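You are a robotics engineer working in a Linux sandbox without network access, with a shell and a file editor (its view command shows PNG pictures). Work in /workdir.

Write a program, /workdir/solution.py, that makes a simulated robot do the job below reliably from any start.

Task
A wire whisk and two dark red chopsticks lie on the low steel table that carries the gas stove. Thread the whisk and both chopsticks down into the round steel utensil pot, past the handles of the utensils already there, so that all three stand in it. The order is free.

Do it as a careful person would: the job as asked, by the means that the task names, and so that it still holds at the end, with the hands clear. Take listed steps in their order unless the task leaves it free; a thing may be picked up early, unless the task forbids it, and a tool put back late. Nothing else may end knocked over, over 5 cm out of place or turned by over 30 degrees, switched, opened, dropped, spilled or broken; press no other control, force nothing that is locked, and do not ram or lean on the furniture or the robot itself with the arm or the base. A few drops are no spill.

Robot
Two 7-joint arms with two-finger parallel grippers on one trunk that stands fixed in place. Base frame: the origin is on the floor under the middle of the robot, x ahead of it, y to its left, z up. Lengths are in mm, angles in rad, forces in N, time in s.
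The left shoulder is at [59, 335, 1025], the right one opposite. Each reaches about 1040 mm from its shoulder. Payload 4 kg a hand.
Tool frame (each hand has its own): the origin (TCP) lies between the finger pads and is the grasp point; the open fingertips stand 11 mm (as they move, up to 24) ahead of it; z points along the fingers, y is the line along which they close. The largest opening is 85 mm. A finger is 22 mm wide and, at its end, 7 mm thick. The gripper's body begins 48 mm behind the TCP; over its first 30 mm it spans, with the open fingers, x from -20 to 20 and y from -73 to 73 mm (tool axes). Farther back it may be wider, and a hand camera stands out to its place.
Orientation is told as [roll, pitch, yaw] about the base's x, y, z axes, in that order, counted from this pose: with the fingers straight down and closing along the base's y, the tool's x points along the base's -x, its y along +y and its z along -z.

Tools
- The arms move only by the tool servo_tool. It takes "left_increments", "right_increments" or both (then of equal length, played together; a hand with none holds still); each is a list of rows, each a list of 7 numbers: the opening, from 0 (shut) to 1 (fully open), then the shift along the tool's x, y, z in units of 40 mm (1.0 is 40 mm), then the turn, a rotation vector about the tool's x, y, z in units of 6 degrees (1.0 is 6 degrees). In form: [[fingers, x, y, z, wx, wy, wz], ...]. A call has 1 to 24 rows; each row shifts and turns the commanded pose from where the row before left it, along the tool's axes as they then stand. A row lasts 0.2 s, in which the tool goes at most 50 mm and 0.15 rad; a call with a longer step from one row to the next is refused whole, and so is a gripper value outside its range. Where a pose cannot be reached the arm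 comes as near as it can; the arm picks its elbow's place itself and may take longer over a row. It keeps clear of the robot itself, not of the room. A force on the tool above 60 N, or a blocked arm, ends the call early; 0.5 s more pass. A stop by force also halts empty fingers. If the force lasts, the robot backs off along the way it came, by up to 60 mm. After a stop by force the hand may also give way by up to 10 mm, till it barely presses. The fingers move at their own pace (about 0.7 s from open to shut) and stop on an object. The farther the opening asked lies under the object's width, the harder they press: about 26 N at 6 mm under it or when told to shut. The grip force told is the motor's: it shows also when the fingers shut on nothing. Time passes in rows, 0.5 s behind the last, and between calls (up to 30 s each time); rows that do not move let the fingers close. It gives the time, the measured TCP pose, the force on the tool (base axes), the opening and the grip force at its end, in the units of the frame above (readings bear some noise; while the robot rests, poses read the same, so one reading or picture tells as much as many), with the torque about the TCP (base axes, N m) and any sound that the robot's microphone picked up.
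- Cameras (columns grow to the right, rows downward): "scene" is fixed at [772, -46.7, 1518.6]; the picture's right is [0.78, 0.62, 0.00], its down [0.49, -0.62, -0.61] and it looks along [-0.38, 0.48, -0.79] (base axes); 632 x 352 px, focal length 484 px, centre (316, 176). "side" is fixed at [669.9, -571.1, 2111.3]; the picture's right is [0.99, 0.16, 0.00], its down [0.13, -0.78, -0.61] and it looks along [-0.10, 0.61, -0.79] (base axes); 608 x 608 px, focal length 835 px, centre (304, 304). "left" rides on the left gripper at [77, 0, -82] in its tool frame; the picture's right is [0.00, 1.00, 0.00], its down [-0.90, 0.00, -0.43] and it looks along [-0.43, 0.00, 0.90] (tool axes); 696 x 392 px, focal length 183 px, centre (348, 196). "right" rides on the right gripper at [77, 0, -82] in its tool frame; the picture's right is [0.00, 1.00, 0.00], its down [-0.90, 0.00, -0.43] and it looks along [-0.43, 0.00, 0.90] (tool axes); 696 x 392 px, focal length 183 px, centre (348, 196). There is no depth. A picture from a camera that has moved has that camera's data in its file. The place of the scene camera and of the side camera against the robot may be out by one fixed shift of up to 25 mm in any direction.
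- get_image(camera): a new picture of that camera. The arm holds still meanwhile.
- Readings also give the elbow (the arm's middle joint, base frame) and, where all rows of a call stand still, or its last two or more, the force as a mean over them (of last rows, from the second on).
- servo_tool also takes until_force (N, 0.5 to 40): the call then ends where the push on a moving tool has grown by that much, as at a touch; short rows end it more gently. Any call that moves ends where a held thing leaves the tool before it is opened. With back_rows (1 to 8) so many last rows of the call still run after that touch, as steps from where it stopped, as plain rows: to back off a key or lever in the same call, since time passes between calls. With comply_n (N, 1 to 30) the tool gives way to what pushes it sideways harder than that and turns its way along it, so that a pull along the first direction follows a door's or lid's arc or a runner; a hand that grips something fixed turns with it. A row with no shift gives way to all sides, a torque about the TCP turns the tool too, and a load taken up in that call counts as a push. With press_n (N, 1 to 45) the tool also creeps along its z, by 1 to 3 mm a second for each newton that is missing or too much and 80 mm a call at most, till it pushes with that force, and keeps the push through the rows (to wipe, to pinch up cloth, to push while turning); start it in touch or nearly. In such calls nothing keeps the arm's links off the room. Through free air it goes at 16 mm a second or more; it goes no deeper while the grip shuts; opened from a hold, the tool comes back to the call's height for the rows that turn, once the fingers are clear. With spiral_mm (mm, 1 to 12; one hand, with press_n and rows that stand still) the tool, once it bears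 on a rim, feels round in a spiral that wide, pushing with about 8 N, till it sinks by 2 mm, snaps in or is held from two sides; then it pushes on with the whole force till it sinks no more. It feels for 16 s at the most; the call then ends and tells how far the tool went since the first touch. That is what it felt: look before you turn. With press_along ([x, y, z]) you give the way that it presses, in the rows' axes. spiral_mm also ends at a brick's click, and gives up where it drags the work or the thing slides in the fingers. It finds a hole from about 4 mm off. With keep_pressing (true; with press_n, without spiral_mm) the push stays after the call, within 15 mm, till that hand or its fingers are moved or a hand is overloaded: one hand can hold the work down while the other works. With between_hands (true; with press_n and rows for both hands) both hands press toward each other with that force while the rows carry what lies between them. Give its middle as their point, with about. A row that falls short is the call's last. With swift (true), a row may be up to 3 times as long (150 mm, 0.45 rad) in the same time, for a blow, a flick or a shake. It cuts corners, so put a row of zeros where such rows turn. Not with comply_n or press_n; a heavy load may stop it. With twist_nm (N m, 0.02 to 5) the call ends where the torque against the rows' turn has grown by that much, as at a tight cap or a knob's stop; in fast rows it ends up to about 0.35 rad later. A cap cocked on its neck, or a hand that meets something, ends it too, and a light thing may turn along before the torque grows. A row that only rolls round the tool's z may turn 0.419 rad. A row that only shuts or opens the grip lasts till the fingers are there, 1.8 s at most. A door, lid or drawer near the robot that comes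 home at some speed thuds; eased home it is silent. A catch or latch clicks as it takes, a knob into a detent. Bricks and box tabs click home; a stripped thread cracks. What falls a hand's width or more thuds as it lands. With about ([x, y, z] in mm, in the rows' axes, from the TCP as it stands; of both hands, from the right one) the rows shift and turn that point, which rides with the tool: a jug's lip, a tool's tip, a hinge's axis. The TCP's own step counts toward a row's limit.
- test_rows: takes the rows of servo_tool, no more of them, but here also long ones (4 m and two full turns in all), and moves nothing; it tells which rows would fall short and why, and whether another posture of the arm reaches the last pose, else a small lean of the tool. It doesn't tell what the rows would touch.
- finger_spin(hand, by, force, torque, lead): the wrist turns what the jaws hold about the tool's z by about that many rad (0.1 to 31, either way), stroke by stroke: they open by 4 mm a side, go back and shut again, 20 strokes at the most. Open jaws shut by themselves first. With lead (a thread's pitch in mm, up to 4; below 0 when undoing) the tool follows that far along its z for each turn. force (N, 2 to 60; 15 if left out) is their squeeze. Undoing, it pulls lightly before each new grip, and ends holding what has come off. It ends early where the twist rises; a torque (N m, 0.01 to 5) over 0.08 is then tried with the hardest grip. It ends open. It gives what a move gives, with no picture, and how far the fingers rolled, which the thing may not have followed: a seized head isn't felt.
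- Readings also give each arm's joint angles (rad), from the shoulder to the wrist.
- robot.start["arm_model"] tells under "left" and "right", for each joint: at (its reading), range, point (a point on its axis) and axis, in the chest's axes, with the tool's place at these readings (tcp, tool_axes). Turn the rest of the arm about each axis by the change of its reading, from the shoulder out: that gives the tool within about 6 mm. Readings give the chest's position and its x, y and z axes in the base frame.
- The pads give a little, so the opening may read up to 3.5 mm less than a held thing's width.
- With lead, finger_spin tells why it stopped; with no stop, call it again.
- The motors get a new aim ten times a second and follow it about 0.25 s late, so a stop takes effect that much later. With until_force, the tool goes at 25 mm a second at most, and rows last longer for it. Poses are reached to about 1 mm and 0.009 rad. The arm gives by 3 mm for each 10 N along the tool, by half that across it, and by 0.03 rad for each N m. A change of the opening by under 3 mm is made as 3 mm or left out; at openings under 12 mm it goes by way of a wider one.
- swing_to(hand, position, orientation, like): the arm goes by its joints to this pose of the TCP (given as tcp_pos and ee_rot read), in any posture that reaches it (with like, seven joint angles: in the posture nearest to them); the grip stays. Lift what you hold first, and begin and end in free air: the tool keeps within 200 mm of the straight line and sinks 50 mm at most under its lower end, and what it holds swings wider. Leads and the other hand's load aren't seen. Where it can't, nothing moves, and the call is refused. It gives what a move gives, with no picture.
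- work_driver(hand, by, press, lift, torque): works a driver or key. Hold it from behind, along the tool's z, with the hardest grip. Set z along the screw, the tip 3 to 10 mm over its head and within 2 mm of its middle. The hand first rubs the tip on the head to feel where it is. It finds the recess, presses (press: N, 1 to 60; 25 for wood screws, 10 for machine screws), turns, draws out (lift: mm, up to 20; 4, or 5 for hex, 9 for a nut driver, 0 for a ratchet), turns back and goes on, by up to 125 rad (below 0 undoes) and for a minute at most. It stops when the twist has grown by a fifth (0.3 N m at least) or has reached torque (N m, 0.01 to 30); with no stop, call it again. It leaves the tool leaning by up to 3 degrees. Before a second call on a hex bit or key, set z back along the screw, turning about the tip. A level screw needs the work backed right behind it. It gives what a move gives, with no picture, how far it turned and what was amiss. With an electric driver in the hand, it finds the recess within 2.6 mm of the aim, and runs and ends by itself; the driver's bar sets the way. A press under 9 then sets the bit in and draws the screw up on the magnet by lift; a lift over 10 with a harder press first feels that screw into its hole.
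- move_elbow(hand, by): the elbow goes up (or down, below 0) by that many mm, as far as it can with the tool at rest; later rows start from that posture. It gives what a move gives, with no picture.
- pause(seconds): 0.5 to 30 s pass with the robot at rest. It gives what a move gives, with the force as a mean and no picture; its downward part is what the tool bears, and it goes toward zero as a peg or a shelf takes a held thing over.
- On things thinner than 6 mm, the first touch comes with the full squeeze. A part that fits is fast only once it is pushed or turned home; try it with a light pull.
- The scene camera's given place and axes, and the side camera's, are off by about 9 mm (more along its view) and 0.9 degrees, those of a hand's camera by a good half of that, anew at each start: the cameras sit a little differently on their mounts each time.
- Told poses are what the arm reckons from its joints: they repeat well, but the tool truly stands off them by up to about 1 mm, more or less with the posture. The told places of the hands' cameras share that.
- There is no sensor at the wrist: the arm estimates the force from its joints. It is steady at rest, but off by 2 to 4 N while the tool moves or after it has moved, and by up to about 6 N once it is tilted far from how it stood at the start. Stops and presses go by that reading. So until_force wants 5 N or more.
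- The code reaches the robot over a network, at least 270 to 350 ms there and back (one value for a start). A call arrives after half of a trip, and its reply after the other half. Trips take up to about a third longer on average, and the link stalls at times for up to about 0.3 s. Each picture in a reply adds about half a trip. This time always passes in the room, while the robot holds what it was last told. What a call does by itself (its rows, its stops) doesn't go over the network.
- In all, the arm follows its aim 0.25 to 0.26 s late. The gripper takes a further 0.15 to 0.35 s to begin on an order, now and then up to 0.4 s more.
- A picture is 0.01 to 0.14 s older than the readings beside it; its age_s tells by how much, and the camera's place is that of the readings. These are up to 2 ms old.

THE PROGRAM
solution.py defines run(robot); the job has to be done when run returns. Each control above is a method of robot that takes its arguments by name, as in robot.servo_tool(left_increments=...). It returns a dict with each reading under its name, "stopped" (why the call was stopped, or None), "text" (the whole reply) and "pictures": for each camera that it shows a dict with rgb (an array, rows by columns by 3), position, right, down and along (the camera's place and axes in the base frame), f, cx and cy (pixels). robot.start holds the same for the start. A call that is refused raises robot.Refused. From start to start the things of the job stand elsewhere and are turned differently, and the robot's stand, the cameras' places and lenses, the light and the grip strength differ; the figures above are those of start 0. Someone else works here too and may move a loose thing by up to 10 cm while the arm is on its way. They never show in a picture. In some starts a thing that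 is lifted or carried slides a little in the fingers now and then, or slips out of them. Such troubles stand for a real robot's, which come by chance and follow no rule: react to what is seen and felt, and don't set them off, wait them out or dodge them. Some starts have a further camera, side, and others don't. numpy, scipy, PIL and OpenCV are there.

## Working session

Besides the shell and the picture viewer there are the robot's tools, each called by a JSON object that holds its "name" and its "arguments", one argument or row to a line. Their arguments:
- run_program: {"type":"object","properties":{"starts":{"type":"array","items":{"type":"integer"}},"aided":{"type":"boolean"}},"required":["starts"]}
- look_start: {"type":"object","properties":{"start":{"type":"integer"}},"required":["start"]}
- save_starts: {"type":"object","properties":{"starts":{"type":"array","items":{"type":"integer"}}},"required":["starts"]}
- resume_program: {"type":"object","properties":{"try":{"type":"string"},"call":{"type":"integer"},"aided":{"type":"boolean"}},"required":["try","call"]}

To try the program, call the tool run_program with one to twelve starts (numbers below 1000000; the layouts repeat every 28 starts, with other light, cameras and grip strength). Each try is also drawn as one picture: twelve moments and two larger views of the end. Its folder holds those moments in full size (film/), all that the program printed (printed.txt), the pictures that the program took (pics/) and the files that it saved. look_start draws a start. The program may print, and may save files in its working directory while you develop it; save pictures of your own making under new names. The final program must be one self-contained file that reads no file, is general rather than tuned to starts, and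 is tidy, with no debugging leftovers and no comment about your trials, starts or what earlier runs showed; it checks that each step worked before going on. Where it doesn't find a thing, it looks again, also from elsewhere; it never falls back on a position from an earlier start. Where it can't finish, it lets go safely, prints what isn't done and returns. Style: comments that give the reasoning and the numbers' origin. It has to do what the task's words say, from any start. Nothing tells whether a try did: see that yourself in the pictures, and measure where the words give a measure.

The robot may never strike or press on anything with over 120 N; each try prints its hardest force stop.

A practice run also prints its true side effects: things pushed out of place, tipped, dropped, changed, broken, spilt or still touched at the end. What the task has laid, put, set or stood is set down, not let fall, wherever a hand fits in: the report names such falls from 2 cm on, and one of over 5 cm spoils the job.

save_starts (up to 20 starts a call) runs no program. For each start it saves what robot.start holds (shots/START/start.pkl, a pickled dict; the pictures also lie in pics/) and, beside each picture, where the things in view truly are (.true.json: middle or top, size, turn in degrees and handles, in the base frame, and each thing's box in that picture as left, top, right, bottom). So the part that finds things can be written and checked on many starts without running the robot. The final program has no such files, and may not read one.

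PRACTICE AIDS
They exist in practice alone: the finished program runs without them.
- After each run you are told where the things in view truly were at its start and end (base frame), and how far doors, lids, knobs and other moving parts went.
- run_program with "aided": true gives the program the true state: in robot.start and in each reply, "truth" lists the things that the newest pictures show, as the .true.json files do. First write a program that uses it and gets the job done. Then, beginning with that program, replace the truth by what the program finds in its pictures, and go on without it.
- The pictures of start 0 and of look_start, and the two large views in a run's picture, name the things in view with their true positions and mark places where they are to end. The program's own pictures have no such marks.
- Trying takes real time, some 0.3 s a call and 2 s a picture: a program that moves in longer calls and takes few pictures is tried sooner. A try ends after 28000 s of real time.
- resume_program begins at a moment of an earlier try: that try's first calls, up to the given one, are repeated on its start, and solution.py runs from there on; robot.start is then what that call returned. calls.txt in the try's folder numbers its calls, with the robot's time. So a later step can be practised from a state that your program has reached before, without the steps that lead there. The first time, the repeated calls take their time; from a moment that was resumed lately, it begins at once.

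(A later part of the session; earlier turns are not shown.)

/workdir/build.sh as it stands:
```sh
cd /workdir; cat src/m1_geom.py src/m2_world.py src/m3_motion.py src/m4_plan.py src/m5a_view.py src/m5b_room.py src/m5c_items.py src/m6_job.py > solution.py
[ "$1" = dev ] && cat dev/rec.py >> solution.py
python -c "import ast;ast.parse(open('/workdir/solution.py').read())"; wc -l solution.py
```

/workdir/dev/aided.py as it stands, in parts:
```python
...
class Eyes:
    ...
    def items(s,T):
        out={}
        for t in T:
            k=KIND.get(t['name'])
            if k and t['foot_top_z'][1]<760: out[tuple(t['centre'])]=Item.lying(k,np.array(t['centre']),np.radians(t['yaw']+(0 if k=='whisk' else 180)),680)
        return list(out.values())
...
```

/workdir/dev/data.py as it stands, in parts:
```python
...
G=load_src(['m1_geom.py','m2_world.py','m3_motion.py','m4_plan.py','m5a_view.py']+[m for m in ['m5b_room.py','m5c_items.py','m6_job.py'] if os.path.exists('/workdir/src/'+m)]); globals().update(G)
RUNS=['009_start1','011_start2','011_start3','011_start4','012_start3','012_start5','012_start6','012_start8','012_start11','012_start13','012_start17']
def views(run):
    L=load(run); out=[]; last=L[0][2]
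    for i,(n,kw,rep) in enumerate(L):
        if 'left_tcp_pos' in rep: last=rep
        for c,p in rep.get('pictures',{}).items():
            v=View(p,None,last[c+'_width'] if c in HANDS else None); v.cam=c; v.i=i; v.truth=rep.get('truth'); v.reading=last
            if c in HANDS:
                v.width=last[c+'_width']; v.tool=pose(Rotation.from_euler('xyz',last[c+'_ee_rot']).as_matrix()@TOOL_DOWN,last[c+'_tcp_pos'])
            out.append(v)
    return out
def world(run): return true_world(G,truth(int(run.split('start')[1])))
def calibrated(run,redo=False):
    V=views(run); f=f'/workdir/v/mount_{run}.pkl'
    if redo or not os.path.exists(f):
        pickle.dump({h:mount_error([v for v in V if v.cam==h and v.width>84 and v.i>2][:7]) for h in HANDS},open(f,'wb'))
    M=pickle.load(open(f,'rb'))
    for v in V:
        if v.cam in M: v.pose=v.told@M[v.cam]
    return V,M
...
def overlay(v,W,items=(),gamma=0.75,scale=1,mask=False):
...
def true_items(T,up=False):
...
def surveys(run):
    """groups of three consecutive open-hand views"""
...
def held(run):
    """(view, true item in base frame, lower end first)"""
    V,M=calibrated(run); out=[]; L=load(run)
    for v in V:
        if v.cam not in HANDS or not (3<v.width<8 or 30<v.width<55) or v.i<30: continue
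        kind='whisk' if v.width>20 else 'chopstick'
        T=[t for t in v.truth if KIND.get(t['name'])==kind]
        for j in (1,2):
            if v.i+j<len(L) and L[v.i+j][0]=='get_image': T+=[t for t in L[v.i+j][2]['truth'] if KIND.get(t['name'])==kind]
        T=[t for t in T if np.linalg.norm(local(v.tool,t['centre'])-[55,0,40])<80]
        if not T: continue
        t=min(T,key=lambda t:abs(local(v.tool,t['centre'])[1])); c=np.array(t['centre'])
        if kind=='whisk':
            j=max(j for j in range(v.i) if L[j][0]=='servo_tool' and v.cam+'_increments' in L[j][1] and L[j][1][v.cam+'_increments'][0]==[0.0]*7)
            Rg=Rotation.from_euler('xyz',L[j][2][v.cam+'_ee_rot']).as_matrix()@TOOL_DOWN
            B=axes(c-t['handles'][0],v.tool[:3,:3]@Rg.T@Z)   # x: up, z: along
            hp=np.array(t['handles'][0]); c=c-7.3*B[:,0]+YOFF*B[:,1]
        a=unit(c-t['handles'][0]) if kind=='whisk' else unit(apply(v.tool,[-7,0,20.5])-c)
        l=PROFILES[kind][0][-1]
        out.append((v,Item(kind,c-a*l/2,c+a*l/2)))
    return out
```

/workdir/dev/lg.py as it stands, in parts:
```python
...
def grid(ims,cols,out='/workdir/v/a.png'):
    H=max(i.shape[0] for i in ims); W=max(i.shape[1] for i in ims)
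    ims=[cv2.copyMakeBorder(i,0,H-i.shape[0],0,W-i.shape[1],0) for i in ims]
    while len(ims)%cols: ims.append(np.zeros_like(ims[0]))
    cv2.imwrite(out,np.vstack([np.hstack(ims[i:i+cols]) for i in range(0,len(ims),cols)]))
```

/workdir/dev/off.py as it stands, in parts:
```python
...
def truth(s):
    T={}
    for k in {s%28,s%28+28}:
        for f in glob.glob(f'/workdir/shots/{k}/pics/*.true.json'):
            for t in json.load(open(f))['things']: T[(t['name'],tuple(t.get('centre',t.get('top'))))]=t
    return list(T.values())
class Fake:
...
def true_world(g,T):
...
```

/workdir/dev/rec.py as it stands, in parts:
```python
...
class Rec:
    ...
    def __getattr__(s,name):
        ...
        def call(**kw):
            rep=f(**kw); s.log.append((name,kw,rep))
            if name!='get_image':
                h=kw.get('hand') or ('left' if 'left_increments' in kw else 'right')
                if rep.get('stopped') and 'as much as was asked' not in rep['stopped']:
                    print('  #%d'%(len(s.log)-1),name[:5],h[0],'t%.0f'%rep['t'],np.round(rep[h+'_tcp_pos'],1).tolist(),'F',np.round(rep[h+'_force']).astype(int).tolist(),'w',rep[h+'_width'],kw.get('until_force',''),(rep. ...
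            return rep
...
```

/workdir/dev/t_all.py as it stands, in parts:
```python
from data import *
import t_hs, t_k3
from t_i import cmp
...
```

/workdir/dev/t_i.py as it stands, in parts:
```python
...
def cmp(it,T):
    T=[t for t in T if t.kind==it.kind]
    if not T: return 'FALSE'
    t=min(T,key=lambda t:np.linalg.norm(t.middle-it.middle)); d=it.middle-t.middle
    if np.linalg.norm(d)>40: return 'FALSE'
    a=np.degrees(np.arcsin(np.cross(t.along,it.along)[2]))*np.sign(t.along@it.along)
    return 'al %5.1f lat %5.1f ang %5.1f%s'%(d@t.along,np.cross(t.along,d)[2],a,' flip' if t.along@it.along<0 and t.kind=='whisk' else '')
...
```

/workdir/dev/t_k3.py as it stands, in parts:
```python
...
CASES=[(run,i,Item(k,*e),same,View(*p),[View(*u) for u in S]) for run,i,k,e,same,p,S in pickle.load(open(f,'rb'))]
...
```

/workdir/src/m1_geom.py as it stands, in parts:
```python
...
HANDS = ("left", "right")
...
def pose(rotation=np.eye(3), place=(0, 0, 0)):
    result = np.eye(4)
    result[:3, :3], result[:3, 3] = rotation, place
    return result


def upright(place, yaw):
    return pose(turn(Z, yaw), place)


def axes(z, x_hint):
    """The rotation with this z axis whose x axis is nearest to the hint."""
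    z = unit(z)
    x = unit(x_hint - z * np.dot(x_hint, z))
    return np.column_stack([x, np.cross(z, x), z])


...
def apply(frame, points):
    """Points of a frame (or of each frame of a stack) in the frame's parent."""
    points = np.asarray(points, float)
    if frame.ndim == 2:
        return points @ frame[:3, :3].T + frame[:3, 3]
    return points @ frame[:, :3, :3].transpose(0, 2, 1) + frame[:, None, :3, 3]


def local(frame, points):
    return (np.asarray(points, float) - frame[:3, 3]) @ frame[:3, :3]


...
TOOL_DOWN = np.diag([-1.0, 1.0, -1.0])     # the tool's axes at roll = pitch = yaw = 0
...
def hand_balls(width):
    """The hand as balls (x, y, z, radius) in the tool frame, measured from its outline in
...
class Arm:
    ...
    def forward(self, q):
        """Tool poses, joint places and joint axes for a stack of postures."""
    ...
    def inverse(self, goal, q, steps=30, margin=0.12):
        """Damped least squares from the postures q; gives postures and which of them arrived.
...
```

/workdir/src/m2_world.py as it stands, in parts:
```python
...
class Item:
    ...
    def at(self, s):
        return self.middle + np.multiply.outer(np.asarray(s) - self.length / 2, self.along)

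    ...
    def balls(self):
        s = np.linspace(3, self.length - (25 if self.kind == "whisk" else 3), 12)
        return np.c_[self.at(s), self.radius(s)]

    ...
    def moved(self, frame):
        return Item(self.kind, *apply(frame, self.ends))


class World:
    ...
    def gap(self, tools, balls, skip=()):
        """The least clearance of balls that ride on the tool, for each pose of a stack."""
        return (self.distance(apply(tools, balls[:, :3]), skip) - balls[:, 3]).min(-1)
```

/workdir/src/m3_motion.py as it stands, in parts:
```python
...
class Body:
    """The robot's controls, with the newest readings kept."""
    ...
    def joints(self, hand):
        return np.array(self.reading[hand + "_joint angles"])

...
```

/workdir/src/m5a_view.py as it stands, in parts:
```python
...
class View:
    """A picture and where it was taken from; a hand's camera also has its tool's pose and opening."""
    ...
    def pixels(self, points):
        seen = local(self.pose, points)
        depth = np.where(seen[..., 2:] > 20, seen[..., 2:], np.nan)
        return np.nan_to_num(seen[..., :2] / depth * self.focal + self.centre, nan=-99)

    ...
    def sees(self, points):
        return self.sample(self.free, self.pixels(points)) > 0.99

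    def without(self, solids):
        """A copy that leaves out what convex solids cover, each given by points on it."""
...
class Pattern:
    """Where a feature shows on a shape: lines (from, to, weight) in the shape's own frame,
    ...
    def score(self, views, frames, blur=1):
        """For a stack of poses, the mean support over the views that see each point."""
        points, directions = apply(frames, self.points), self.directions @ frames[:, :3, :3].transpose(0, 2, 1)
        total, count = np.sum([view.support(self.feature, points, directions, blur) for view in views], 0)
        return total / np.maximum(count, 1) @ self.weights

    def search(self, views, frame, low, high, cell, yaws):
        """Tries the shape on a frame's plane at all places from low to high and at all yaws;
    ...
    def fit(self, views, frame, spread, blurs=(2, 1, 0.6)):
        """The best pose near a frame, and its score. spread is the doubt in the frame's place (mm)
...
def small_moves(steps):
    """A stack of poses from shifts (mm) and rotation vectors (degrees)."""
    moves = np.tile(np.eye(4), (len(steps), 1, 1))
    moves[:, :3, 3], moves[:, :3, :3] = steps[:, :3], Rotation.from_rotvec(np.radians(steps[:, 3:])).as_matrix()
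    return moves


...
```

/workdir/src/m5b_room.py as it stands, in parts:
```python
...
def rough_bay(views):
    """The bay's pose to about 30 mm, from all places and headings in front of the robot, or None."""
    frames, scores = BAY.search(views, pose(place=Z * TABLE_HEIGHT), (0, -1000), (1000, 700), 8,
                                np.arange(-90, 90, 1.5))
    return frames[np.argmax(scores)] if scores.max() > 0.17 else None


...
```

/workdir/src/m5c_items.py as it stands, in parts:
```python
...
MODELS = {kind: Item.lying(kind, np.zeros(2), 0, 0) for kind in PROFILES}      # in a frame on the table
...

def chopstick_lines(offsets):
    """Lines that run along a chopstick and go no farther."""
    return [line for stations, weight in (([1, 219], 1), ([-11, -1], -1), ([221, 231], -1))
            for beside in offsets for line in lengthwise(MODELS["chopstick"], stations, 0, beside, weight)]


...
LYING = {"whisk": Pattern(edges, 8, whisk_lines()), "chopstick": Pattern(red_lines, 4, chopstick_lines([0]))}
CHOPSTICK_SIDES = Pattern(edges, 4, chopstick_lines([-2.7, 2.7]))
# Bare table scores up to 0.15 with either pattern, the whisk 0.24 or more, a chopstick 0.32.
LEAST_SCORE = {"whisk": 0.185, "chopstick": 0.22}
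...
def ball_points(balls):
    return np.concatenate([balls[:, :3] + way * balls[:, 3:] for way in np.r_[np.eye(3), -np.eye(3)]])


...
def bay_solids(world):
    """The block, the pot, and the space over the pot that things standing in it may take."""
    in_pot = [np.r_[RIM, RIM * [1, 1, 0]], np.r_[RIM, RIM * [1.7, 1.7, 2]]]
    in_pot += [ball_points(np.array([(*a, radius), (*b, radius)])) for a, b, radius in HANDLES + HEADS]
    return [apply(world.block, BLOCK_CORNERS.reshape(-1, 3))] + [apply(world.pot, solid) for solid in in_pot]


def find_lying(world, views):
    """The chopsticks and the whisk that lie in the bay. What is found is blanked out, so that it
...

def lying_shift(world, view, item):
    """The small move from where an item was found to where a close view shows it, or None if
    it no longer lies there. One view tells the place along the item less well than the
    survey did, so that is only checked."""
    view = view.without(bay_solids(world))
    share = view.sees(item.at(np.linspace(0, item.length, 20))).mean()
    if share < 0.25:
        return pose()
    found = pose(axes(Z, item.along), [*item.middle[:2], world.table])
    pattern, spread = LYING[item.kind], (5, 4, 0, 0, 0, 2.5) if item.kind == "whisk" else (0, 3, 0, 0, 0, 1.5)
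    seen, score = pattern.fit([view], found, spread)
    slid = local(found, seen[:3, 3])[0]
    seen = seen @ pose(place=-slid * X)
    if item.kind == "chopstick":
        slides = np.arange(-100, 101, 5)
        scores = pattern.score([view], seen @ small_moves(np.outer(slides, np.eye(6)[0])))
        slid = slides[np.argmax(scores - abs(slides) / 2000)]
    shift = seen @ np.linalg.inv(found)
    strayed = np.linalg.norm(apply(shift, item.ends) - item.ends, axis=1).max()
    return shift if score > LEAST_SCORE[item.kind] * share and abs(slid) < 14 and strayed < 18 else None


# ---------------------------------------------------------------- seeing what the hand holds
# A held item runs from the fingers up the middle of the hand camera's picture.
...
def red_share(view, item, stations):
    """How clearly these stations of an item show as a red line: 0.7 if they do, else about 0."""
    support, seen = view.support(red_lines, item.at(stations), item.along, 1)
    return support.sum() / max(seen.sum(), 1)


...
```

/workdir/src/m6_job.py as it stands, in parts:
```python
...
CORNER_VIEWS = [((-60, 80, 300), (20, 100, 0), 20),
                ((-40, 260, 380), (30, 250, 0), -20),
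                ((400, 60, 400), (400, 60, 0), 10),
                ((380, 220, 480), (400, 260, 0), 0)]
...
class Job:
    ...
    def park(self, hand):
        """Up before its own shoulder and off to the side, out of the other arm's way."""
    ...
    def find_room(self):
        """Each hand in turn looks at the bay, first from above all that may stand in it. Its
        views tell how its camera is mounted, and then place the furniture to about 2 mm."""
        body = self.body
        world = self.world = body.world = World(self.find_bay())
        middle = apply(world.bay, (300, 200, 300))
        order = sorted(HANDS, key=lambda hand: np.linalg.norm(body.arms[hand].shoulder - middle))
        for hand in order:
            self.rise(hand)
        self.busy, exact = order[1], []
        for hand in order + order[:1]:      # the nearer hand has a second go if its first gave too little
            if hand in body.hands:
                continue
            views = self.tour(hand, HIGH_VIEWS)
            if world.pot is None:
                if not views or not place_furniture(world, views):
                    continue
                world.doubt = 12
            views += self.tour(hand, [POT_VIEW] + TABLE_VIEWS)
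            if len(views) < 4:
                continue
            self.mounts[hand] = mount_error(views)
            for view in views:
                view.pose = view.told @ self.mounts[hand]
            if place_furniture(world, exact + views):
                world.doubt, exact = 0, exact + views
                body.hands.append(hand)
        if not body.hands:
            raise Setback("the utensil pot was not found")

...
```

```bash
cd /workdir/dev && sed -i 's/^import t_hs, t_k3/what=sys.argv.pop(); import t_hs, t_k3/; /^what=sys.argv\[1\]/d' t_all.py && (python t_all.py s > /tmp/a1 & python t_all.py hp; wait; cat /tmp/a1)
```

```text
p32 31>31 y-0.1 0.80 r0.81 | p34 32>32 y0.2 0.83 r0.81 | p34 36>34 y0.8 0.83 r0.82 | IN -0.01 | p20 16>16 y-0.2 0.77 r0.82 | p21 23>23 y0.4 0.78 r0.83 | IN -0.03 | p20 22>22 y0.4 0.58 r0.80 | p21 28>28 y-0.3 0.68 r0.79 | IN -0.05 | p31 34>34 y0.6 0.77 r0.79 | p35 36>35 y-0.9 0.82 r0.82 | p35 34>34 y-0.8 0.83 r0.82 | IN 0.01 | p20 21>21 y0.8 0.73 r0.79 | p22 24>24 y-2.1 0.77 r0.81 | p21 18>18 y-1.5 0.78 r0.81 | p21 23>23 y-1.6 0.78 r0.80 | IN 0.02 | p21 22>22 y-0.3 0.74 r0.78 | p21 24>24 y0.5 0.78 r0.83 | IN -0.02 | p32 32>32 y-0.2 0.81 r0.81 | p32 31>31 y-0.0 0.81 r0.80 | IN 0.02 | p43 45>39 y-0.5 0.82 r0.66 | p42 40>38 y-1.8 0.83 r0.76 | p42 46>39 y-2.0 0.83 r0.78 | IN -0.00 | p31 27>27 y-0.5 0.79 r0.77 | p31 30>30 y-1.4 0.82 r0.82 | IN -0.06 | p32 28>28 y0.4 0.81 r0.79 | p38 33>34 y-0.9 0.79 r0.75 | p38 37>35 y-1.0 0.79 r0.77 | IN 0.02 | p1 1>1 y0.5 0.68 r0.64 | p4 8>8 y-0.1 0.60 r0.67 | p3 2>2 y-0.1 0.58 r0.66 | IN 0.03 | p28 31>31 y-0.2 0.78 r0.76 | p27 29>29 y-0.9 0.80 r0.82 | IN -0.03 | p31 26>26 y0.0 0.82 r0.78 | p32 31>31 y-0.1 0.83 r0.81 | IN -0.04 | p26 21>21 y-0.3 0.76 r0.80 | p25 23>24 y-0.4 0.81 r0.82 | IN -0.01 |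 p33 32>32 y-0.0 0.83 r0.80 | p34 31>31 y0.1 0.83 r0.81 | p34 29>29 y-0.2 0.83 r0.81 | IN -0.02 | p21 23>23 y-0.1 0.76 r0.81 | p21 21>21 y0.4 0.76 r0.78 | p21 21>21 y0.2 0.78 r0.80 | IN -0.02 | p15 16>17 y0.8 0.76 r0.78 | p15 19>19 y0.0 0.75 r0.80 | IN 0.01 | p1 -1>-1 y0.4 0.72 r0.78 | p2 4>4 y-0.3 0.52 r0.71 | p2 3>3 y-0.5 0.55 r0.72 | IN -0.01 | p21 22>22 y-0.1 0.75 r0.81 | p22 21>21 y0.6 0.79 r0.83 | p22 22>22 y0.1 0.79 r0.83 | IN -0.01
w 6,6,6,-,-,- | c 1,1,-,-,-,- | c 2,2,-,-,-,- | w 4,4,3,4,-,20 | c 1,1,-,-,-,- | w 1,1,-,10,-,- | c 1,1,-,-,-,- | c 1,1,-,-,-,- | w 4,4,-,-,-,- | w 6,6,-,-,-,- | c 1,1,-,-,-,- | c -,1,1,-,-,- | c 0,0,-,-,-,- | w 8,8,-,-,-,12 | c 2,2,2,-,-,- | c 1,1,-,-,-,- | c 2,2,-,-,-,- | w 5,5,4,6,-,- | w 3,3,-,-,-,20 | w 8,8,-,12,-,15 | c 2,2,-,-,-,- | c 3,3,-,-,-,- | c 3,3,3,-,-,4 | c 1,-,-,2,-,- | w -,-,-,18,-,- | w 6,6,10,-,-,- | w 11,11,17,12,-,- | c 1,1,-,-,-,- | c 4,4,-,-,-,- | c 1,1,-,-,-,- | w 6,6,-,-,-,- | c 1,1,-,-,-,- | c 2,2,-,-,-,- | c 1,1,-,-,-,- | w 4,4,3,-,-,- | c 1,2,-,-,-,- | c 1,1,-,-,-,- | c 1,0,-,-,-,- | w 4,4,-,-,-,- | c -,-,4,-,-,- | c 2,2,2,-,-,2 | c 2,2,-,-,-,-
start2 65 ccw c al  1.6 lat -0.8 ang -0.2 | c al -1.9 lat -0.3 ang -0.2 | w al -4.5 lat  1.3 ang -0.1 
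start2 111 cc c al  1.4 lat -0.9 ang -0.2 | c al -2.8 lat -0.2 ang -0.2 
start2 153 c c al  1.6 lat -0.7 ang -0.2 
start2 194   
start3 58 ccw c al -1.9 lat -1.0 ang -0.1 | c al -2.0 lat -0.6 ang -0.2 | w al -1.3 lat -0.4 ang  0.7 
start3 95 cc c al -1.9 lat -1.3 ang -0.2 | c al -2.1 lat -0.5 ang -0.1 
start3 134 c c al -2.4 lat -0.7 ang -0.1 
start4 68 ccw c al  0.0 lat -0.5 ang -0.1 | c al  1.4 lat -0.3 ang  0.2 | w al -2.4 lat -1.1 ang  1.0 
start4 115 cc c al -0.0 lat  0.4 ang -0.3 | c al -0.9 lat  0.7 ang  0.1 
start4 157 c c al  0.4 lat  0.2 ang -0.4 
start4 202   
start3 58 ccw c al -1.9 lat -1.3 ang -0.0 | c al -2.4 lat -0.8 ang -0.2 | w al -0.9 lat  0.4 ang -0.3 
start3 88 ccw c al -2.1 lat -1.3 ang -0.1 | c al -3.2 lat -0.7 ang -0.2 | w al -0.8 lat -2.5 ang  1.7 
start3 125 cc c al -1.6 lat -1.0 ang  0.0 | c al -2.5 lat -0.7 ang -0.3 
start3 168 c c al -0.7 lat -0.3 ang  0.2 
start3 191 c c al -1.3 lat -1.0 ang  0.0 
start3 235   
start5 64 ccw c al -0.7 lat  2.6 ang  0.9 | c al -3.4 lat -2.2 ang  0.3 | w al -0.7 lat -0.5 ang  1.9 
start5 106 cc c al -0.6 lat  2.7 ang  0.9 | c al -3.9 lat -2.1 ang  0.3 
start5 149 c c al -2.7 lat -1.9 ang  0.5 
start5 176 c c al  2.8 lat -1.0 ang  0.0 
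start5 219   
start6 66 ccw c al  1.1 lat -1.7 ang -0.5 | c al  0.7 lat -2.2 ang -0.2 | w al -2.6 lat -5.6 ang -0.9 
start6 86 ccw c al  1.6 lat -1.5 ang  0.2 | c al  1.9 lat -2.3 ang -0.1 | w al  0.4 lat  2.3 ang  0.2 
start6 115 ccw c al  2.0 lat -1.5 ang  0.2 | c al  0.4 lat -2.2 ang -0.2 | w al  0.3 lat  1.8 ang -0.4 
start6 159 cc c al  2.3 lat -1.4 ang  0.3 | c al  1.8 lat -2.0 ang -0.1 
start6 181 cc c al  2.2 lat -1.5 ang  0.3 | c al  2.8 lat -1.4 ang  0.1 
start6 223 c c al  2.3 lat -1.5 ang  0.2 
start6 246 c c al  4.2 lat -1.2 ang  0.2 
start6 290   
start8 67 ccw c al -1.1 lat -1.0 ang  0.4 | c al  1.8 lat  0.6 ang -0.2 | w al -2.1 lat -0.4 ang -1.4 
start8 94 ccw c al -2.0 lat -0.9 ang  0.5 | c al  1.1 lat  0.8 ang  0.0 | w al -0.5 lat  2.1 ang  0.2 
start8 121 ccw c al -0.9 lat -0.9 ang  0.4 | c al  1.1 lat  0.7 ang -0.0 | w al -3.5 lat -8.3 ang  5.6 
start8 157 cc c al -1.4 lat -1.0 ang  0.4 | c al  0.4 lat  0.8 ang -0.0 
start8 198 c c al -0.7 lat -1.1 ang  0.3 
start8 225 c c al -0.4 lat -0.8 ang -0.0 
start8 266   
start11 63 ccw c al  1.2 lat -0.8 ang  0.2 | c al -0.4 lat  0.0 ang  0.1 | w al -0.2 lat -1.6 ang  2.4 
start11 108 cc c al  1.0 lat -0.7 ang  0.1 | c al -1.0 lat  0.1 ang  0.0 
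start11 147 c c al  1.1 lat -0.6 ang  0.2 
start11 170 c c al  0.4 lat -0.2 ang -0.0 
start11 211   
start13 66 ccw c al -1.8 lat -0.0 ang -0.4 | c al  1.4 lat  0.9 ang -0.4 | w al  0.9 lat  0.1 ang  1.9 
start13 110 cc c al -1.8 lat -0.0 ang -0.5 | c al  0.9 lat  1.2 ang -0.2 
start13 149 c c al -2.4 lat -0.1 ang -0.4 | c FALSE COUNT
start13 172 c c al -2.2 lat  0.1 ang  0.0 
start13 215   
start17 50 ccw c al  0.6 lat -1.8 ang -0.2 | c al -0.8 lat -1.0 ang -0.1 | w al -3.9 lat  1.0 ang  3.5 
start17 91 cc c al -0.1 lat -0.9 ang -0.1 | c al  0.1 lat -1.6 ang -0.3 
start17 138 c c al -0.8 lat -1.0 ang -0.1 
start17 164 c c al  0.5 lat -1.2 ang  0.2 
start17 210   
```

```bash
cd /workdir && python - <<'EOF'
p='src/m5c_items.py'; s=open(p).read()
a=s.index('def lying_shift'); b=s.index('# ---------------------------------------------------------------- seeing what')
s=s[:a]+'''def lying_shift(world, view, item):
    """The small move from where an item was found to where a close view shows it, or None if
    it no longer lies there. One view tells the place along the item less well than the
    survey did, so that is only checked."""
    view, pattern = view.without(bay_solids(world)), LYING[item.kind]
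    found = pose(axes(Z, item.along), [*item.middle[:2], world.table])
    seen, _ = pattern.fit([view], found, (5, 4, 0, 0, 0, 2.5) if item.kind == "whisk" else (0, 3, 0, 0, 0, 1.5))
    seen = seen @ pose(place=-local(found, seen[:3, 3])[0] * X)
    slides = np.arange(-100, 101, 4)
    frames = seen @ small_moves(np.outer(slides, np.eye(6)[0]))
    shares = view.sees(apply(frames, pattern.points[pattern.weights > 0])).mean(1)
    if shares[slides == 0] < 0.25:      # too little of it shows to tell
        return pose()
    merits = pattern.score([view], frames) - LEAST_SCORE[item.kind] * shares - abs(slides) / 5000
    shift = seen @ np.linalg.inv(found)
    strayed = np.linalg.norm(apply(shift, item.ends) - item.ends, axis=1).max()
    return shift if merits.max() > 0 and abs(slides[np.argmax(merits)]) < 14 and strayed < 18 else None


'''+s[b:]
open(p,'w').write(s)
EOF
cd dev; python t_all.py p; python - <<'EOF'
from data import *
run='012_start13'; W=world(run); S=[S for S in surveys(run) if S[0].i==149][0]
I=find_lying(W,S); print([local(W.bay,i.ends).round() for i in I])
vs=[v.without(bay_solids(W)) for v in S]; it=I[1]
print([round(red_share(v,it,np.arange(0,220,3)),2) for v in vs],[round(v.sees(it.at(np.arange(0,220,3))).mean(),2) for v in vs])
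ims=[]
for v in vs:
    im=overlay(v,None,mask=True)
    for p in v.pixels(it.ends): cv2.circle(im,tuple(p.astype(int).tolist()),4,(0,255,0),1)
    ims.append(cv2.resize(im,None,fx=.75,fy=.75,interpolation=cv2.INTER_AREA))
grid(ims,3)
EOF
```

```text
w 9,6,-,-,-,- | c 1,1,-,-,-,- | c 2,2,-,-,-,- | w 4,4,-,-,-,- | c 1,1,-,-,-,- | w 1,1,-,10,-,- | c 1,1,-,-,-,- | c 1,1,-,-,-,- | w 5,4,-,-,-,- | w 6,6,-,-,-,- | c 1,1,-,-,-,- | c 1,1,1,-,-,- | c 0,0,-,-,-,- | w 8,8,-,-,-,- | c 2,2,-,-,-,- | c 1,1,-,-,-,- | c 2,2,-,-,-,- | w 5,5,-,-,-,- | w 3,3,-,-,-,20 | w 8,8,-,12,-,- | c 2,2,-,-,-,- | c 3,3,-,-,-,- | c 3,3,-,-,-,4 | c 1,1,-,-,-,- | w -,-,-,18,-,- | w 6,6,10,-,-,- | w 11,11,-,-,-,- | c 1,1,-,-,-,- | c 4,4,-,-,-,- | c 1,1,-,-,-,- | w 6,6,-,-,-,- | c 1,1,-,-,-,- | c 2,2,-,-,-,- | c 1,1,-,-,-,- | w 4,4,3,-,-,- | c 1,2,-,-,-,- | c 1,1,-,-,-,- | c 1,0,-,-,-,- | w 4,4,-,-,-,- | c -,-,4,-,-,- | c 2,2,-,-,-,- | c 2,2,-,-,-,-
[array([[ 20., -15.,   3.],
       [206., 104.,   3.]]), array([[ 15.,  96.,   3.],
       [ 15., 316.,   3.]])]
[np.float64(0.18), np.float64(0.25), np.float64(0.21)] [np.float64(0.59), np.float64(0.96), np.float64(1.0)]
```

View /workdir/v/a.png

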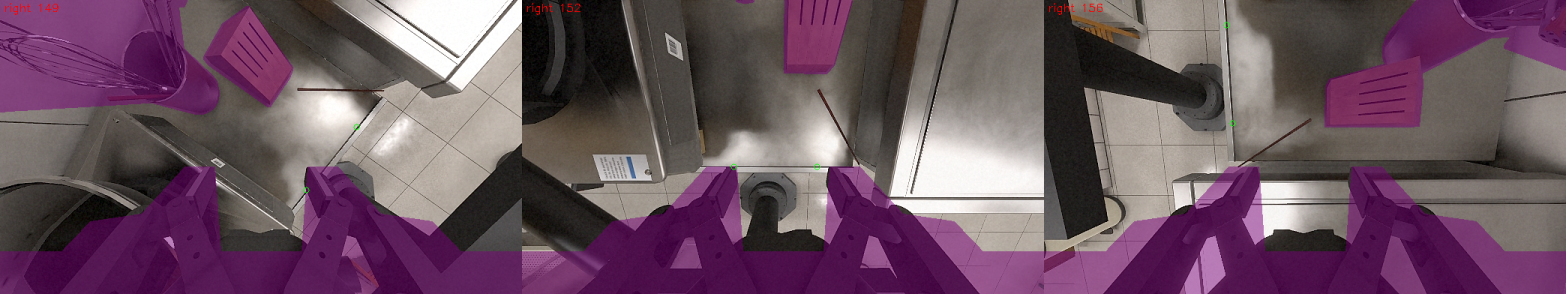

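```bash
cd /workdir/dev && cat > t_r.py <<'EOF'
from data import *
from t_i import cmp
def mk(c):
    def f(image):
        red = cv2.GaussianBlur(image @ np.float32([1, -1.8, 0.8]), (0, 0), 1.8)
        xx, yy, xy = (cv2.Sobel(red, cv2.CV_32F, dx, 2 - dx, scale=1 / 4) for dx in (2, 0, 1))
        field = np.dstack([xx - yy, 2 * xy])
        return field / (np.linalg.norm(field, axis=2, keepdims=True) + c)
    return Pattern(f,4,chopstick_lines([0]))
Ps=[mk(c) for c in (.01,.02,.05,.2)]
tr,fa=[],[]
for run in RUNS[1:][int(sys.argv[1])::2]:
    W=world(run)
    for S in surveys(run)[1:]:
        T=true_items(sum([v.truth for v in S],[])); vs=[v.without(bay_solids(W)) for v in S]; P=Ps[0]
        for k in range(3):
            F,sc=P.search(vs,W.bay,(0,5),(620,375),3,np.arange(0,180,1.5))
            f,s=P.fit(vs,F[np.argmax(sc)],(5,2,0,0,0,1.5)); it=MODELS['chopstick'].moved(f)
            row=[p.score(vs,f[None])[0] for p in Ps]
            if cmp(it,T)=='FALSE': fa.append(row); break
            tr.append(row); vs=[v.without([ball_points(it.balls()+[0,0,0,1])]) for v in vs]
print('true',np.sort(tr,0)[:3].T.round(3).tolist(),'\nfalse',np.sort(fa,0)[-3:].T.round(3).tolist())
EOF
python t_r.py 0 > /tmp/a1 & python t_r.py 1; wait; cat /tmp/a1
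```

```text
true [[0.438, 0.474, 0.484], [0.322, 0.357, 0.36], [0.184, 0.208, 0.21], [0.059, 0.068, 0.068]] 
false [[0.121, 0.126, 0.14], [0.075, 0.078, 0.091], [0.036, 0.037, 0.045], [0.01, 0.01, 0.013]]
true [[0.324, 0.326, 0.398], [0.209, 0.211, 0.267], [0.102, 0.104, 0.136], [0.029, 0.03, 0.04]] 
false [[0.155, 0.193, 0.22], [0.097, 0.12, 0.14], [0.046, 0.056, 0.067], [0.013, 0.015, 0.019]]
```

```bash
cd /workdir && python - <<'EOF'
p='src/m5c_items.py'; s=open(p).read()
s=s.replace('''def chopstick_lines(offsets):
    """Lines that run along a chopstick and go no farther."""
    return [line for stations, weight in (([1, 219], 1), ([-11, -1], -1), ([221, 231], -1))
''','''def chopstick_lines(offsets, beyond):
    """Lines that run along a chopstick and, unlike the table's edges, not beyond its ends."""
    return [line for stations, weight in (([1, 219], 1), ([-beyond, -1], -1), ([221, 220 + beyond], -1))
''')
s=s.replace('chopstick_lines([0]))','chopstick_lines([0], 45))').replace('chopstick_lines([-2.7, 2.7])','chopstick_lines([-2.7, 2.7], 10)')
s=s.replace('< 14 and strayed','< 18 and strayed').replace('# Bare table scores up to 0.15 with either pattern,','# Bare table scores up to 0.16 with either pattern,')
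open(p,'w').write(s)
EOF
cd dev; (python t_all.py s | awk '/COUNT|FALSE|flip/ {print} END {print NR}' > /tmp/a1 & python t_all.py p; wait; cat /tmp/a1)
cat > fake.py <<'EOF'
"""kinematic stand-in: checks the moves of find_room and survey against the true world"""
from data import *
class Kin:
    class Refused(Exception): pass
    def __init__(s,n):
        s.start=Fake(n).start; s.now=dict(s.start); s.true=true_world(G,truth(n)); s.b=Body(s); s.b.world=s.true; s.worst=999; s.n=0
    def put(s,h,qs):
        a=s.b.arms[h]; s.b.reading=s.now
        g=s.b.gap(h,qs,hand_balls(s.now[h+'_width']),alone=True)
        if len(qs)>3: s.worst=min(s.worst,g[2:].min())
        T=a.forward(qs[-1])[0][0]
        s.now=dict(s.now,stopped=None); s.now[h+'_joint angles']=qs[-1].tolist(); s.now[h+'_tcp_pos']=T[:3,3].tolist(); s.now[h+'_ee_rot']=Rotation.from_matrix(T[:3,:3]@TOOL_DOWN).as_euler('xyz').tolist()
        s.n+=1; return s.now
    def swing_to(s,hand,position,like,orientation): return s.put(hand,np.linspace(s.now[hand+'_joint angles'],like,10))
    def servo_tool(s,**k):
        h='left' if 'left_increments' in k else 'right'; a=s.b.arms[h]; q=np.array(s.now[h+'_joint angles']); T=a.forward(q)[0][0]; qs=[]
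        for r in k[h+'_increments']:
            T=T@pose(Rotation.from_rotvec(np.radians(6)*np.array(r[4:])).as_matrix(),40*np.array(r[1:4])); q=a.inverse(T,q,margin=0)[0][0]; qs.append(q)
        s.now[h+'_width']=r[0]*85
        return s.put(h,np.array(qs))
for n in map(int,sys.argv[1:]):
    r=Kin(n); J=Job(r); t0=time.time(); log=[]
    st=r.start; J.find_bay=lambda: rough_bay([View(p,width=st[c+'_width'] if c in HANDS else None) for c,p in st['pictures'].items()])
    class V: told=pose()
    J.look=lambda h: V()
    def pf(w,v): w.bay,w.block,w.pot=r.true.bay,r.true.block,r.true.pot; return True
    G['place_furniture']=pf; G['mount_error']=lambda v: pose()
    tour=J.tour
    def t(h,stops):
        v=tour(h,stops); log.append('%s%d/%d'%(h[0],len(v),len(stops))); return v
    J.tour=t
    z0=[local(r.true.bay,st[h+'_tcp_pos']).round().astype(int).tolist() for h in HANDS]
    J.find_room()
    for h in J.body.hands: J.tour(h,CORNER_VIEWS)
    J.park(J.busy)
    print(n,z0,J.body.hands,' '.join(log),'worst %.0f'%r.worst,'calls',r.n,'%.0fs'%(time.time()-t0),flush=True)
EOF
python fake.py $(seq 0 2 27) > /tmp/a1 2>&1 & python fake.py $(seq 1 2 27) > /tmp/a2 2>&1; wait; cat /tmp/a1 /tmp/a2
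```

```text
w 9,6,10,-,-,- | c 1,1,-,-,-,2 | c 2,2,-,-,-,4 | w 4,4,-,-,-,- | c 1,1,-,-,-,3 | w 1,1,-,10,-,- | c 1,1,-,-,-,4 | c 1,1,-,-,-,4 | w 5,4,4,-,-,- | w 6,6,7,-,-,- | c 1,1,-,-,-,3 | c 1,1,1,-,-,- | c 0,0,-,-,-,3 | w 8,8,3,-,-,- | c 2,2,-,-,-,5 | c 1,1,3,-,-,5 | c 3,3,-,-,-,2 | w 5,5,-,-,-,- | w 3,3,10,-,-,20 | w 8,8,7,12,-,- | c 2,2,-,-,-,6 | c 3,3,2,-,-,5 | c 3,3,-,5,-,4 | c 1,2,-,-,-,6 | w -,-,12,18,-,- | w 6,6,10,-,-,- | w 11,11,-,-,-,- | c 1,1,-,-,-,4 | c 4,3,3,-,-,6 | c 1,1,2,-,-,3 | w 6,6,-,-,-,- | c 1,1,-,-,-,4 | c 2,1,1,-,-,5 | c 1,1,-,-,-,3 | w 4,4,3,-,-,- | c 1,1,-,-,-,4 | c 1,1,-,-,-,3 | c 1,1,1,-,-,5 | w 4,4,-,-,-,- | c 4,4,4,5,-,4 | c 2,2,2,8,-,- | c 2,2,-,-,-,4
52
0 [[248, 380, 339], [-229, 39, 329]] ['left', 'right'] l3/3 l4/4 r3/3 r4/4 l4/4 r2/4 worst -16 calls 83 5s
2 [[25, 442, 338], [11, -95, 324]] ['right', 'left'] r3/3 r4/4 l3/3 l4/4 r3/4 l4/4 worst 24 calls 83 4s
4 [[3, 403, 339], [16, 28, 264]] ['right', 'left'] r3/3 r4/4 l3/3 l4/4 r4/4 l4/4 worst 16 calls 86 5s
6 [[30, 421, 339], [74, -65, 269]] ['right', 'left'] r3/3 r4/4 l3/3 l4/4 r3/4 l4/4 worst 24 calls 83 5s
8 [[16, 370, 339], [14, 25, 326]] ['left', 'right'] l3/3 l4/4 r3/3 r4/4 l4/4 r4/4 worst 24 calls 89 5s
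10 [[6, 448, 337], [57, -2, 282]] ['right', 'left'] r3/3 r4/4 l3/3 l4/4 r4/4 l4/4 worst 24 calls 86 5s
12 [[31, 364, 339], [9, -17, 314]] ['right', 'left'] r3/3 r4/4 l3/3 l4/4 r4/4 l4/4 worst 24 calls 84 4s
14 [[13, 430, 286], [-17, 2, 329]] ['right', 'left'] r3/3 r4/4 l3/3 l4/4 r4/4 l4/4 worst 24 calls 84 4s
16 [[37, 383, 252], [26, -89, 339]] ['right', 'left'] r3/3 r4/4 l3/3 l4/4 r3/4 l4/4 worst 24 calls 81 5s
18 [[37, 387, 252], [33, -30, 302]] ['right', 'left'] r3/3 r4/4 l3/3 l4/4 r3/4 l4/4 worst 24 calls 82 5s
20 [[-34, 371, 298], [-37, 21, 318]] ['left', 'right'] l3/3 l4/4 r3/3 r4/4 l4/4 r4/4 worst 24 calls 91 5s
22 [[29, 422, 274], [-28, 32, 338]] ['right', 'left'] r3/3 r4/4 l3/3 l4/4 r3/4 l4/4 worst 24 calls 82 4s
24 [[106, 378, 286], [26, -86, 240]] ['left', 'right'] l3/3 l4/4 r3/3 r4/4 l4/4 r4/4 worst 22 calls 89 5s
26 [[22, 402, 305], [68, -16, 280]] ['right', 'left'] r3/3 r4/4 l3/3 l4/4 r4/4 l4/4 worst 23 calls 89 5s
1 [[31, 366, 309], [19, -77, 241]] ['right', 'left'] r3/3 r4/4 l3/3 l4/4 r4/4 l4/4 worst 24 calls 85 5s
3 [[39, 466, 231], [13, -31, 283]] ['right', 'left'] r3/3 r4/4 l3/3 l4/4 r4/4 l4/4 worst 22 calls 88 5s
5 [[51, 451, 302], [1, -62, 328]] ['left', 'right'] l3/3 l4/4 r3/3 r4/4 l4/4 r4/4 worst 22 calls 89 5s
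7 [[23, 430, 231], [-46, -5, 296]] ['right', 'left'] r3/3 r4/4 l3/3 l4/4 r4/4 l4/4 worst 23 calls 88 5s
9 [[14, 426, 274], [-33, -28, 338]] ['right', 'left'] r3/3 r4/4 l3/3 l4/4 r4/4 l4/4 worst 24 calls 84 5s
11 [[62, 428, 278], [25, 10, 240]] ['left', 'right'] l3/3 l4/4 r3/3 r4/4 l4/4 r4/4 worst 23 calls 88 5s
13 [[24, 442, 256], [34, -27, 283]] ['right', 'left'] r3/3 r4/4 l3/3 l4/4 r3/4 l4/4 worst 24 calls 84 5s
15 [[30, 417, 323], [55, 8, 288]] ['right', 'left'] r3/3 r4/4 l3/3 l4/4 r3/4 l4/4 worst 24 calls 83 4s
17 [[-278, 510, 308], [146, 211, 239]] ['right', 'left'] r3/3 r4/4 l2/3 l2/4 r3/4 l1/4 worst 18 calls 71 5s
19 [[24, 344, 292], [73, -54, 229]] ['left', 'right'] l3/3 l4/4 r3/3 r4/4 l4/4 r4/4 worst 23 calls 88 5s
21 [[35, 393, 302], [48, -6, 301]] ['right', 'left'] r3/3 r4/4 l3/3 l4/4 r3/4 l4/4 worst 24 calls 84 5s
23 [[21, 406, 284], [36, -60, 257]] ['right', 'left'] r3/3 r4/4 l3/3 l4/4 r4/4 l4/4 worst 24 calls 83 4s
25 [[-6, 426, 336], [13, 21, 317]] ['right', 'left'] r3/3 r4/4 l3/3 l4/4 r4/4 l4/4 worst 16 calls 84 5s
27 [[22, 399, 313], [76, -60, 235]] ['right', 'left'] r3/3 r4/4 l3/3 l4/4 r4/4 l4/4 worst 23 calls 84 5s
```

```bash
cd /workdir/dev && python - <<'EOF'
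import sys; sys.argv=['x']
from t_k3 import *
run,i,t,same,v,S=[c for c in CASES if c[2].kind!='whisk'][1]; W=world(run)
F=pose(axes(Z,t.along),t.middle); g=t.moved(F@upright((50,4,0),2)@np.linalg.inv(F))
view=v.without(bay_solids(W)); pattern=LYING['chopstick']; item=g
found = pose(axes(Z, item.along), [*item.middle[:2], W.table])
seen, sc = pattern.fit([view], found,(0, 3, 0, 0, 0, 1.5))
slides = np.arange(-100, 101, 10)
frames = seen @ small_moves(np.outer(slides, np.eye(6)[0]))
shares = view.sees(apply(frames, pattern.points[pattern.weights > 0])).mean(1)
print(pattern.score([view], frames).round(2),shares.round(2),sc, lying_shift(W,v,g))
EOF
sed -i 's/if len(qs)>3: s.worst=min(s.worst,g\[2:\].min())/if len(qs)>3: s.worst=min(s.worst,g[2:].min()); (g.min()<15) and print("  call",s.n,h,g.round())/' fake.py; python fake.py 0
```

```text
[0.09 0.15 0.21 0.28 0.34 0.38 0.45 0.49 0.53 0.55 0.54 0.51 0.47 0.43
 0.38 0.33 0.28 0.23 0.17 0.12 0.08] [0.78 0.82 0.87 0.91 0.96 1.   1.   1.   1.   1.   1.   1.   1.   1.
 1.   1.   1.   1.   1.   1.   1.  ] 0.5437945600463102 [[ 0.99990847  0.01352949  0.          2.22680711]
 [-0.01352949  0.99990847  0.         12.99742435]
 [ 0.          0.          1.          0.        ]
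 [ 0.          0.          0.          1.        ]]
  call 5 left [-16. -16. -16. -16. -16.]
  call 6 left [-16. -15. -12.  -9.   0.  10.  19.  29.  41.  55.]
0 [[248, 380, 339], [-229, 39, 329]] ['left', 'right'] l3/3 l4/4 r3/3 r4/4 l4/4 r2/4 worst -16 calls 83 5s
```

```bash
cd /workdir && python - <<'EOF'
p='src/m5c_items.py'; s=open(p).read()
s=s.replace('''CHOPSTICK_SIDES =''','''CLOSE_BY = dict(LYING, chopstick=Pattern(red_lines, 4, chopstick_lines([0], 10)))
CHOPSTICK_SIDES =''')
s=s.replace('view.without(bay_solids(world)), LYING[item.kind]','view.without(bay_solids(world)), CLOSE_BY[item.kind]')
open(p,'w').write(s)
EOF
cd dev; python t_all.py p; cd ..; sh build.sh dev
```

```text
w 9,6,10,-,-,- | c 1,1,-,-,-,- | c 2,2,-,-,-,- | w 4,4,-,-,-,- | c 1,1,-,-,-,- | w 1,1,-,10,-,- | c 1,1,-,-,-,- | c 1,1,-,-,-,- | w 5,4,4,-,-,- | w 6,6,7,-,-,- | c 1,1,-,-,-,- | c 1,1,1,-,-,- | c 0,0,-,-,-,- | w 8,8,3,-,-,- | c 2,2,-,-,-,- | c 1,1,1,-,-,- | c 2,2,-,-,-,- | w 5,5,-,-,-,- | w 3,3,10,-,-,20 | w 8,8,7,12,-,- | c 2,2,-,-,-,- | c 3,3,2,-,-,- | c 3,3,-,-,-,- | c 1,1,-,-,-,- | w -,-,12,18,-,- | w 6,6,10,-,-,- | w 11,11,-,-,-,- | c 1,1,-,-,-,- | c 4,4,4,-,-,- | c 1,1,1,-,-,- | w 6,6,-,-,-,- | c 1,1,-,-,-,- | c 2,2,-,-,-,- | c 1,1,0,-,-,- | w 4,4,3,-,-,- | c 1,1,-,-,-,- | c 1,1,-,-,-,- | c 1,0,0,-,-,- | w 4,4,-,-,-,- | c -,4,4,-,-,- | c 2,2,2,-,-,- | c 2,2,-,-,-,-
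1536 solution.py
```

{"name": "run_program", "arguments": {
  "starts": [1,0],
  "aided": true
}}

```text
start 1: the program ran to its end; ended at 547 s after 238 calls; force stops 0; side effects: none; picture: runs/013_start1/film.png
truly, at the start (base frame, mm): whisk middle [646.0, -15.0, 707.0], turned -177.0 degrees; red lacquer chopstick middle [706.0, -199.0, 683.0], turned 0.0 degrees; red lacquer chopstick middle [630.0, -120.0, 683.0], turned 0.0 degrees; black wok middle [712.0, 236.0, 912.0], turned -132.0 degrees; near burner knob middle [532.0, 295.0, 789.0], turned to 0.0 degrees (shut 0.0, open 160.0); glass wok lid middle [765.0, 295.0, 984.0], turned 0.0 degrees; slotted wooden block middle [845.0, -115.0, 750.0], turned 0.0 degrees; steel worktop first drawer middle [750.0, -575.0, 648.0], slid to 0.0 (shut 0.0, open 464.0); steel skimmer middle [916.0, -30.0, 811.0], turned 64.0 degrees; steel ladle middle [932.0, -32.0, 820.0], turned 60.0 degrees
truly, at the end (base frame, mm): whisk middle [936.0, 45.0, 818.0], turned 34.0 degrees; red lacquer chopstick middle [916.0, 31.0, 784.0], turned -117.0 degrees; red lacquer chopstick middle [902.0, 40.0, 786.0], turned -108.0 degrees; far burner knob middle [532.0, 630.0, 789.0], turned to 0.0 degrees (shut 0.0, open 160.0)
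truly, parts that move: near burner knob turns from 0 (shut) to 160 (open) degrees: 0 at the start, 0 to 0 on the way, 0 at the end; steel worktop first drawer slides from 0 (shut) to 464 (open) mm: 0 at the start, 0 to 0 on the way, 0 at the end; far burner knob turns from 0 (shut) to 160 (open) degrees: 0 at the start, 0 to 0 on the way, 0 at the end; hood oil tray slides from 0 (shut) to 70 (open) mm: 0 at the start, 0 to 0 on the way, 0 at the end

start 0: the program ran to its end; ended at 409 s after 175 calls; force stops 0; side effects: none; picture: runs/013_start0/film.png
truly, at the start (base frame, mm): whisk middle [450.0, 417.0, 707.0], turned -6.0 degrees; utensil pot top [686.0, 636.0, 684.0], turned 45.0 degrees; red lacquer chopstick middle [622.0, 269.0, 683.0], turned 45.0 degrees; red lacquer chopstick middle [566.0, 325.0, 683.0], turned 45.0 degrees; black wok middle [372.0, 635.0, 912.0], turned -87.0 degrees; glass wok lid middle [368.0, 714.0, 984.0], turned 45.0 degrees; steel ladle middle [717.0, 601.0, 820.0], turned 105.0 degrees; steel skimmer middle [704.0, 591.0, 811.0], turned 109.0 degrees; steel wok turner middle [728.0, 619.0, 826.0], turned 104.0 degrees; steel utensil pot middle [686.0, 636.0, 755.0], turned 45.0 degrees; near burner knob middle [203.0, 549.0, 789.0], turned to 0.0 degrees (shut 0.0, open 160.0); slotted wooden block middle [714.0, 481.0, 750.0], turned 45.0 degrees
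truly, at the end (base frame, mm): whisk middle [660.0, 658.0, 818.0], turned 77.0 degrees; red lacquer chopstick middle [622.0, 269.0, 683.0], turned 45.0 degrees; red lacquer chopstick middle [499.0, 292.0, 689.0], turned 43.0 degrees; slotted wooden block middle [714.0, 481.0, 750.0], turned 45.0 degrees; near burner knob middle [203.0, 549.0, 789.0], turned to 0.0 degrees (shut 0.0, open 160.0); steel skimmer middle [705.0, 592.0, 811.0], turned 111.0 degrees
truly, parts that move: near burner knob turns from 0 (shut) to 160 (open) degrees: 0 at the start, 0 to 0 on the way, 0 at the end; steel worktop first drawer slides from 0 (shut) to 464 (open) mm: 0 at the start, 0 to 0 on the way, 0 at the end; steel worktop first left door turns from 0 (shut) to 92 (open) degrees: 0 at the start, 0 to 0 on the way, 0 at the end
```

```bash
cd /workdir && cat runs/013_start1/trace.txt runs/013_start0/trace.txt | cut -c1-200
```

```text
#19 place_furniture True n3 (499.1 -247.9 690.1|0.1) (346.5 134.9 0.0|-0.9) (438.4 265.5 0.0|-1.0)
#36 place_furniture True n7 (501.1 -247.9 682.3|-0.1) (344.5 134.9 0.0|-0.4) (434.3 265.1 0.0|-0.1)
#66 place_furniture True n14 (499.7 -248.6 680.8|-0.0) (345.6 135.1 0.0|-0.3) (435.7 265.4 0.0|1.6)
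#80 find_lying n3 ch[[19, 130], [239, 130]] ch[[96, 50], [316, 53]] wh[[293, 247], [5, 227]]
#80 pick wh[[293, 247], [5, 227]] right
#88 lying_shift [0.1, -1.6]
#94 held_whisk p12.3 y-0.3 tip[185, -1, 51] -> p14.0 y-0.2 tip[183, -1, 58] 0.34 w40.7
#98 held_whisk p14.0 y-0.2 tip[183, -1, 58] -> p16.8 y1.6 tip[180, 7, 68] 0.25 w40.7
#103 lower -4.3
#104 held_whisk p16.8 y1.6 tip[180, 7, 68] -> p18.1 y-6.1 tip[160, -21, 67] 0.16 w40.3
#104 hidden_by_pot True
#122 find_lying n3 ch[[22, 132], [242, 130]] ch[[98, 50], [318, 52]]
#122 pick ch[[22, 132], [242, 130]] right
#127 lying_shift [-1.8, -0.3]
#134 held_chopstick p20.5 y0.2 tip[174, 1, 90] -> p20.5 y0.0 tip[174, 0, 90] 0.64 w6.1
#139 held_chopstick p20.5 y0.0 tip[174, 0, 90] -> p20.5 y0.2 tip[174, 2, 90] 0.72 w6.1
#144 lower -1.6
#145 hidden_by_pot True
#162 find_lying n3 ch[[99, 50], [319, 52]]
#162 nudge ch[[99, 50], [319, 52]] right
#165 lying_shift [0.4, 0.5]
#186 find_lying n3 ch[[318, 53], [99, 74]]
#186 pick ch[[318, 53], [99, 74]] left
#194 lying_shift [0.2, 1.7]
#201 held_chopstick p30.0 y0.1 tip[160, 0, 118] -> p30.0 y0.0 tip[160, 0, 118] 0.83 w6.1
#207 held_chopstick p30.0 y0.0 tip[160, 0, 118] -> p30.0 y0.3 tip[160, 2, 118] 0.82 w6.1
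#212 lower -2.3
#213 hidden_by_pot True
#231 find_lying n3 
All three stand in the pot.
calls 235 t 546.6 cpu 42
#18 place_furniture True n3 (563.5 139.3 679.0|44.5) (345.2 136.8 0.0|0.7) (434.3 266.8 0.0|5.2)
#36 place_furniture True n7 (566.8 141.1 681.5|45.0) (345.1 135.7 0.0|0.0) (435.0 266.0 0.0|-2.0)
#68 place_furniture True n14 (566.2 140.5 680.7|44.9) (345.4 135.7 0.0|-0.0) (435.3 265.3 0.0|-0.1)
#81 find_lying n3 ch[[20, 130], [240, 130]] ch[[20, 50], [240, 51]] wh[[14, 388], [201, 167]]
#81 pick wh[[14, 388], [201, 167]] left
#92 lying_shift [-0.9, 4.4]
#98 held_whisk p23.9 y-0.0 tip[173, 1, 89] -> p30.9 y5.4 tip[154, 19, 108] 0.16 w40.8
#102 held_whisk p23.9 y-0.0 tip[173, 1, 89] -> p30.7 y0.8 tip[158, 3, 109] 0.22 w39.5
#106 held_whisk p30.7 y0.8 tip[158, 3, 109] -> p41.1 y0.5 tip[133, 1, 137] 0.25 w39.5
#110 held_whisk p41.1 y0.5 tip[133, 1, 137] -> p42.0 y1.4 tip[135, 3, 140] 0.27 w39.5
#115 lower -5.8
#116 held_whisk p42.0 y1.4 tip[135, 3, 140] -> p43.3 y2.8 tip[129, 6, 140] 0.15 w39.5
#116 hidden_by_pot True
#133 find_lying n3 ch[[21, 131], [241, 131]] ch[[21, 50], [241, 51]]
#133 pick ch[[21, 131], [241, 131]] left
#138 lying_shift [-0.5, -0.3]
  #144 servo l t338 [474.3, 233.0, 752.0] F [1, -1, 0] w 0.0  stopped in row 5 (left hand): the held thing left the tool; the commanded pose is now the 
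Looking again: the chopstick slipped out of the fingers.
#159 find_lying n3 ch[[21, 50], [241, 51]] ch[[243, 151], [23, 157]]
#159 pick ch[[243, 151], [23, 157]] left
#167 lying_shift [0.3, 0.0]
#174 held_chopstick p40.0 y-0.1 tip[140, -1, 147] -> p59.0 y0.4 tip[93, 2, 187] 0.79 w6.0
#174 lay_back 
  #175 swing l t409 [442.3, 240.4, 776.2] F [-1, -2, 0] w 0.0  stopped (left hand): the held thing left the tool; the commanded pose is now the measured 
Looking again: a swing ended early: stopped (left hand): the held thing left the tool; the commanded pose is now the measured one.
Stopped: a swing ended early: stopped (left hand): the held thing left the tool; the commanded pose is now the measured one.
Not in the pot: chopstick, chopstick.
calls 176 t 408.7 cpu 37
```

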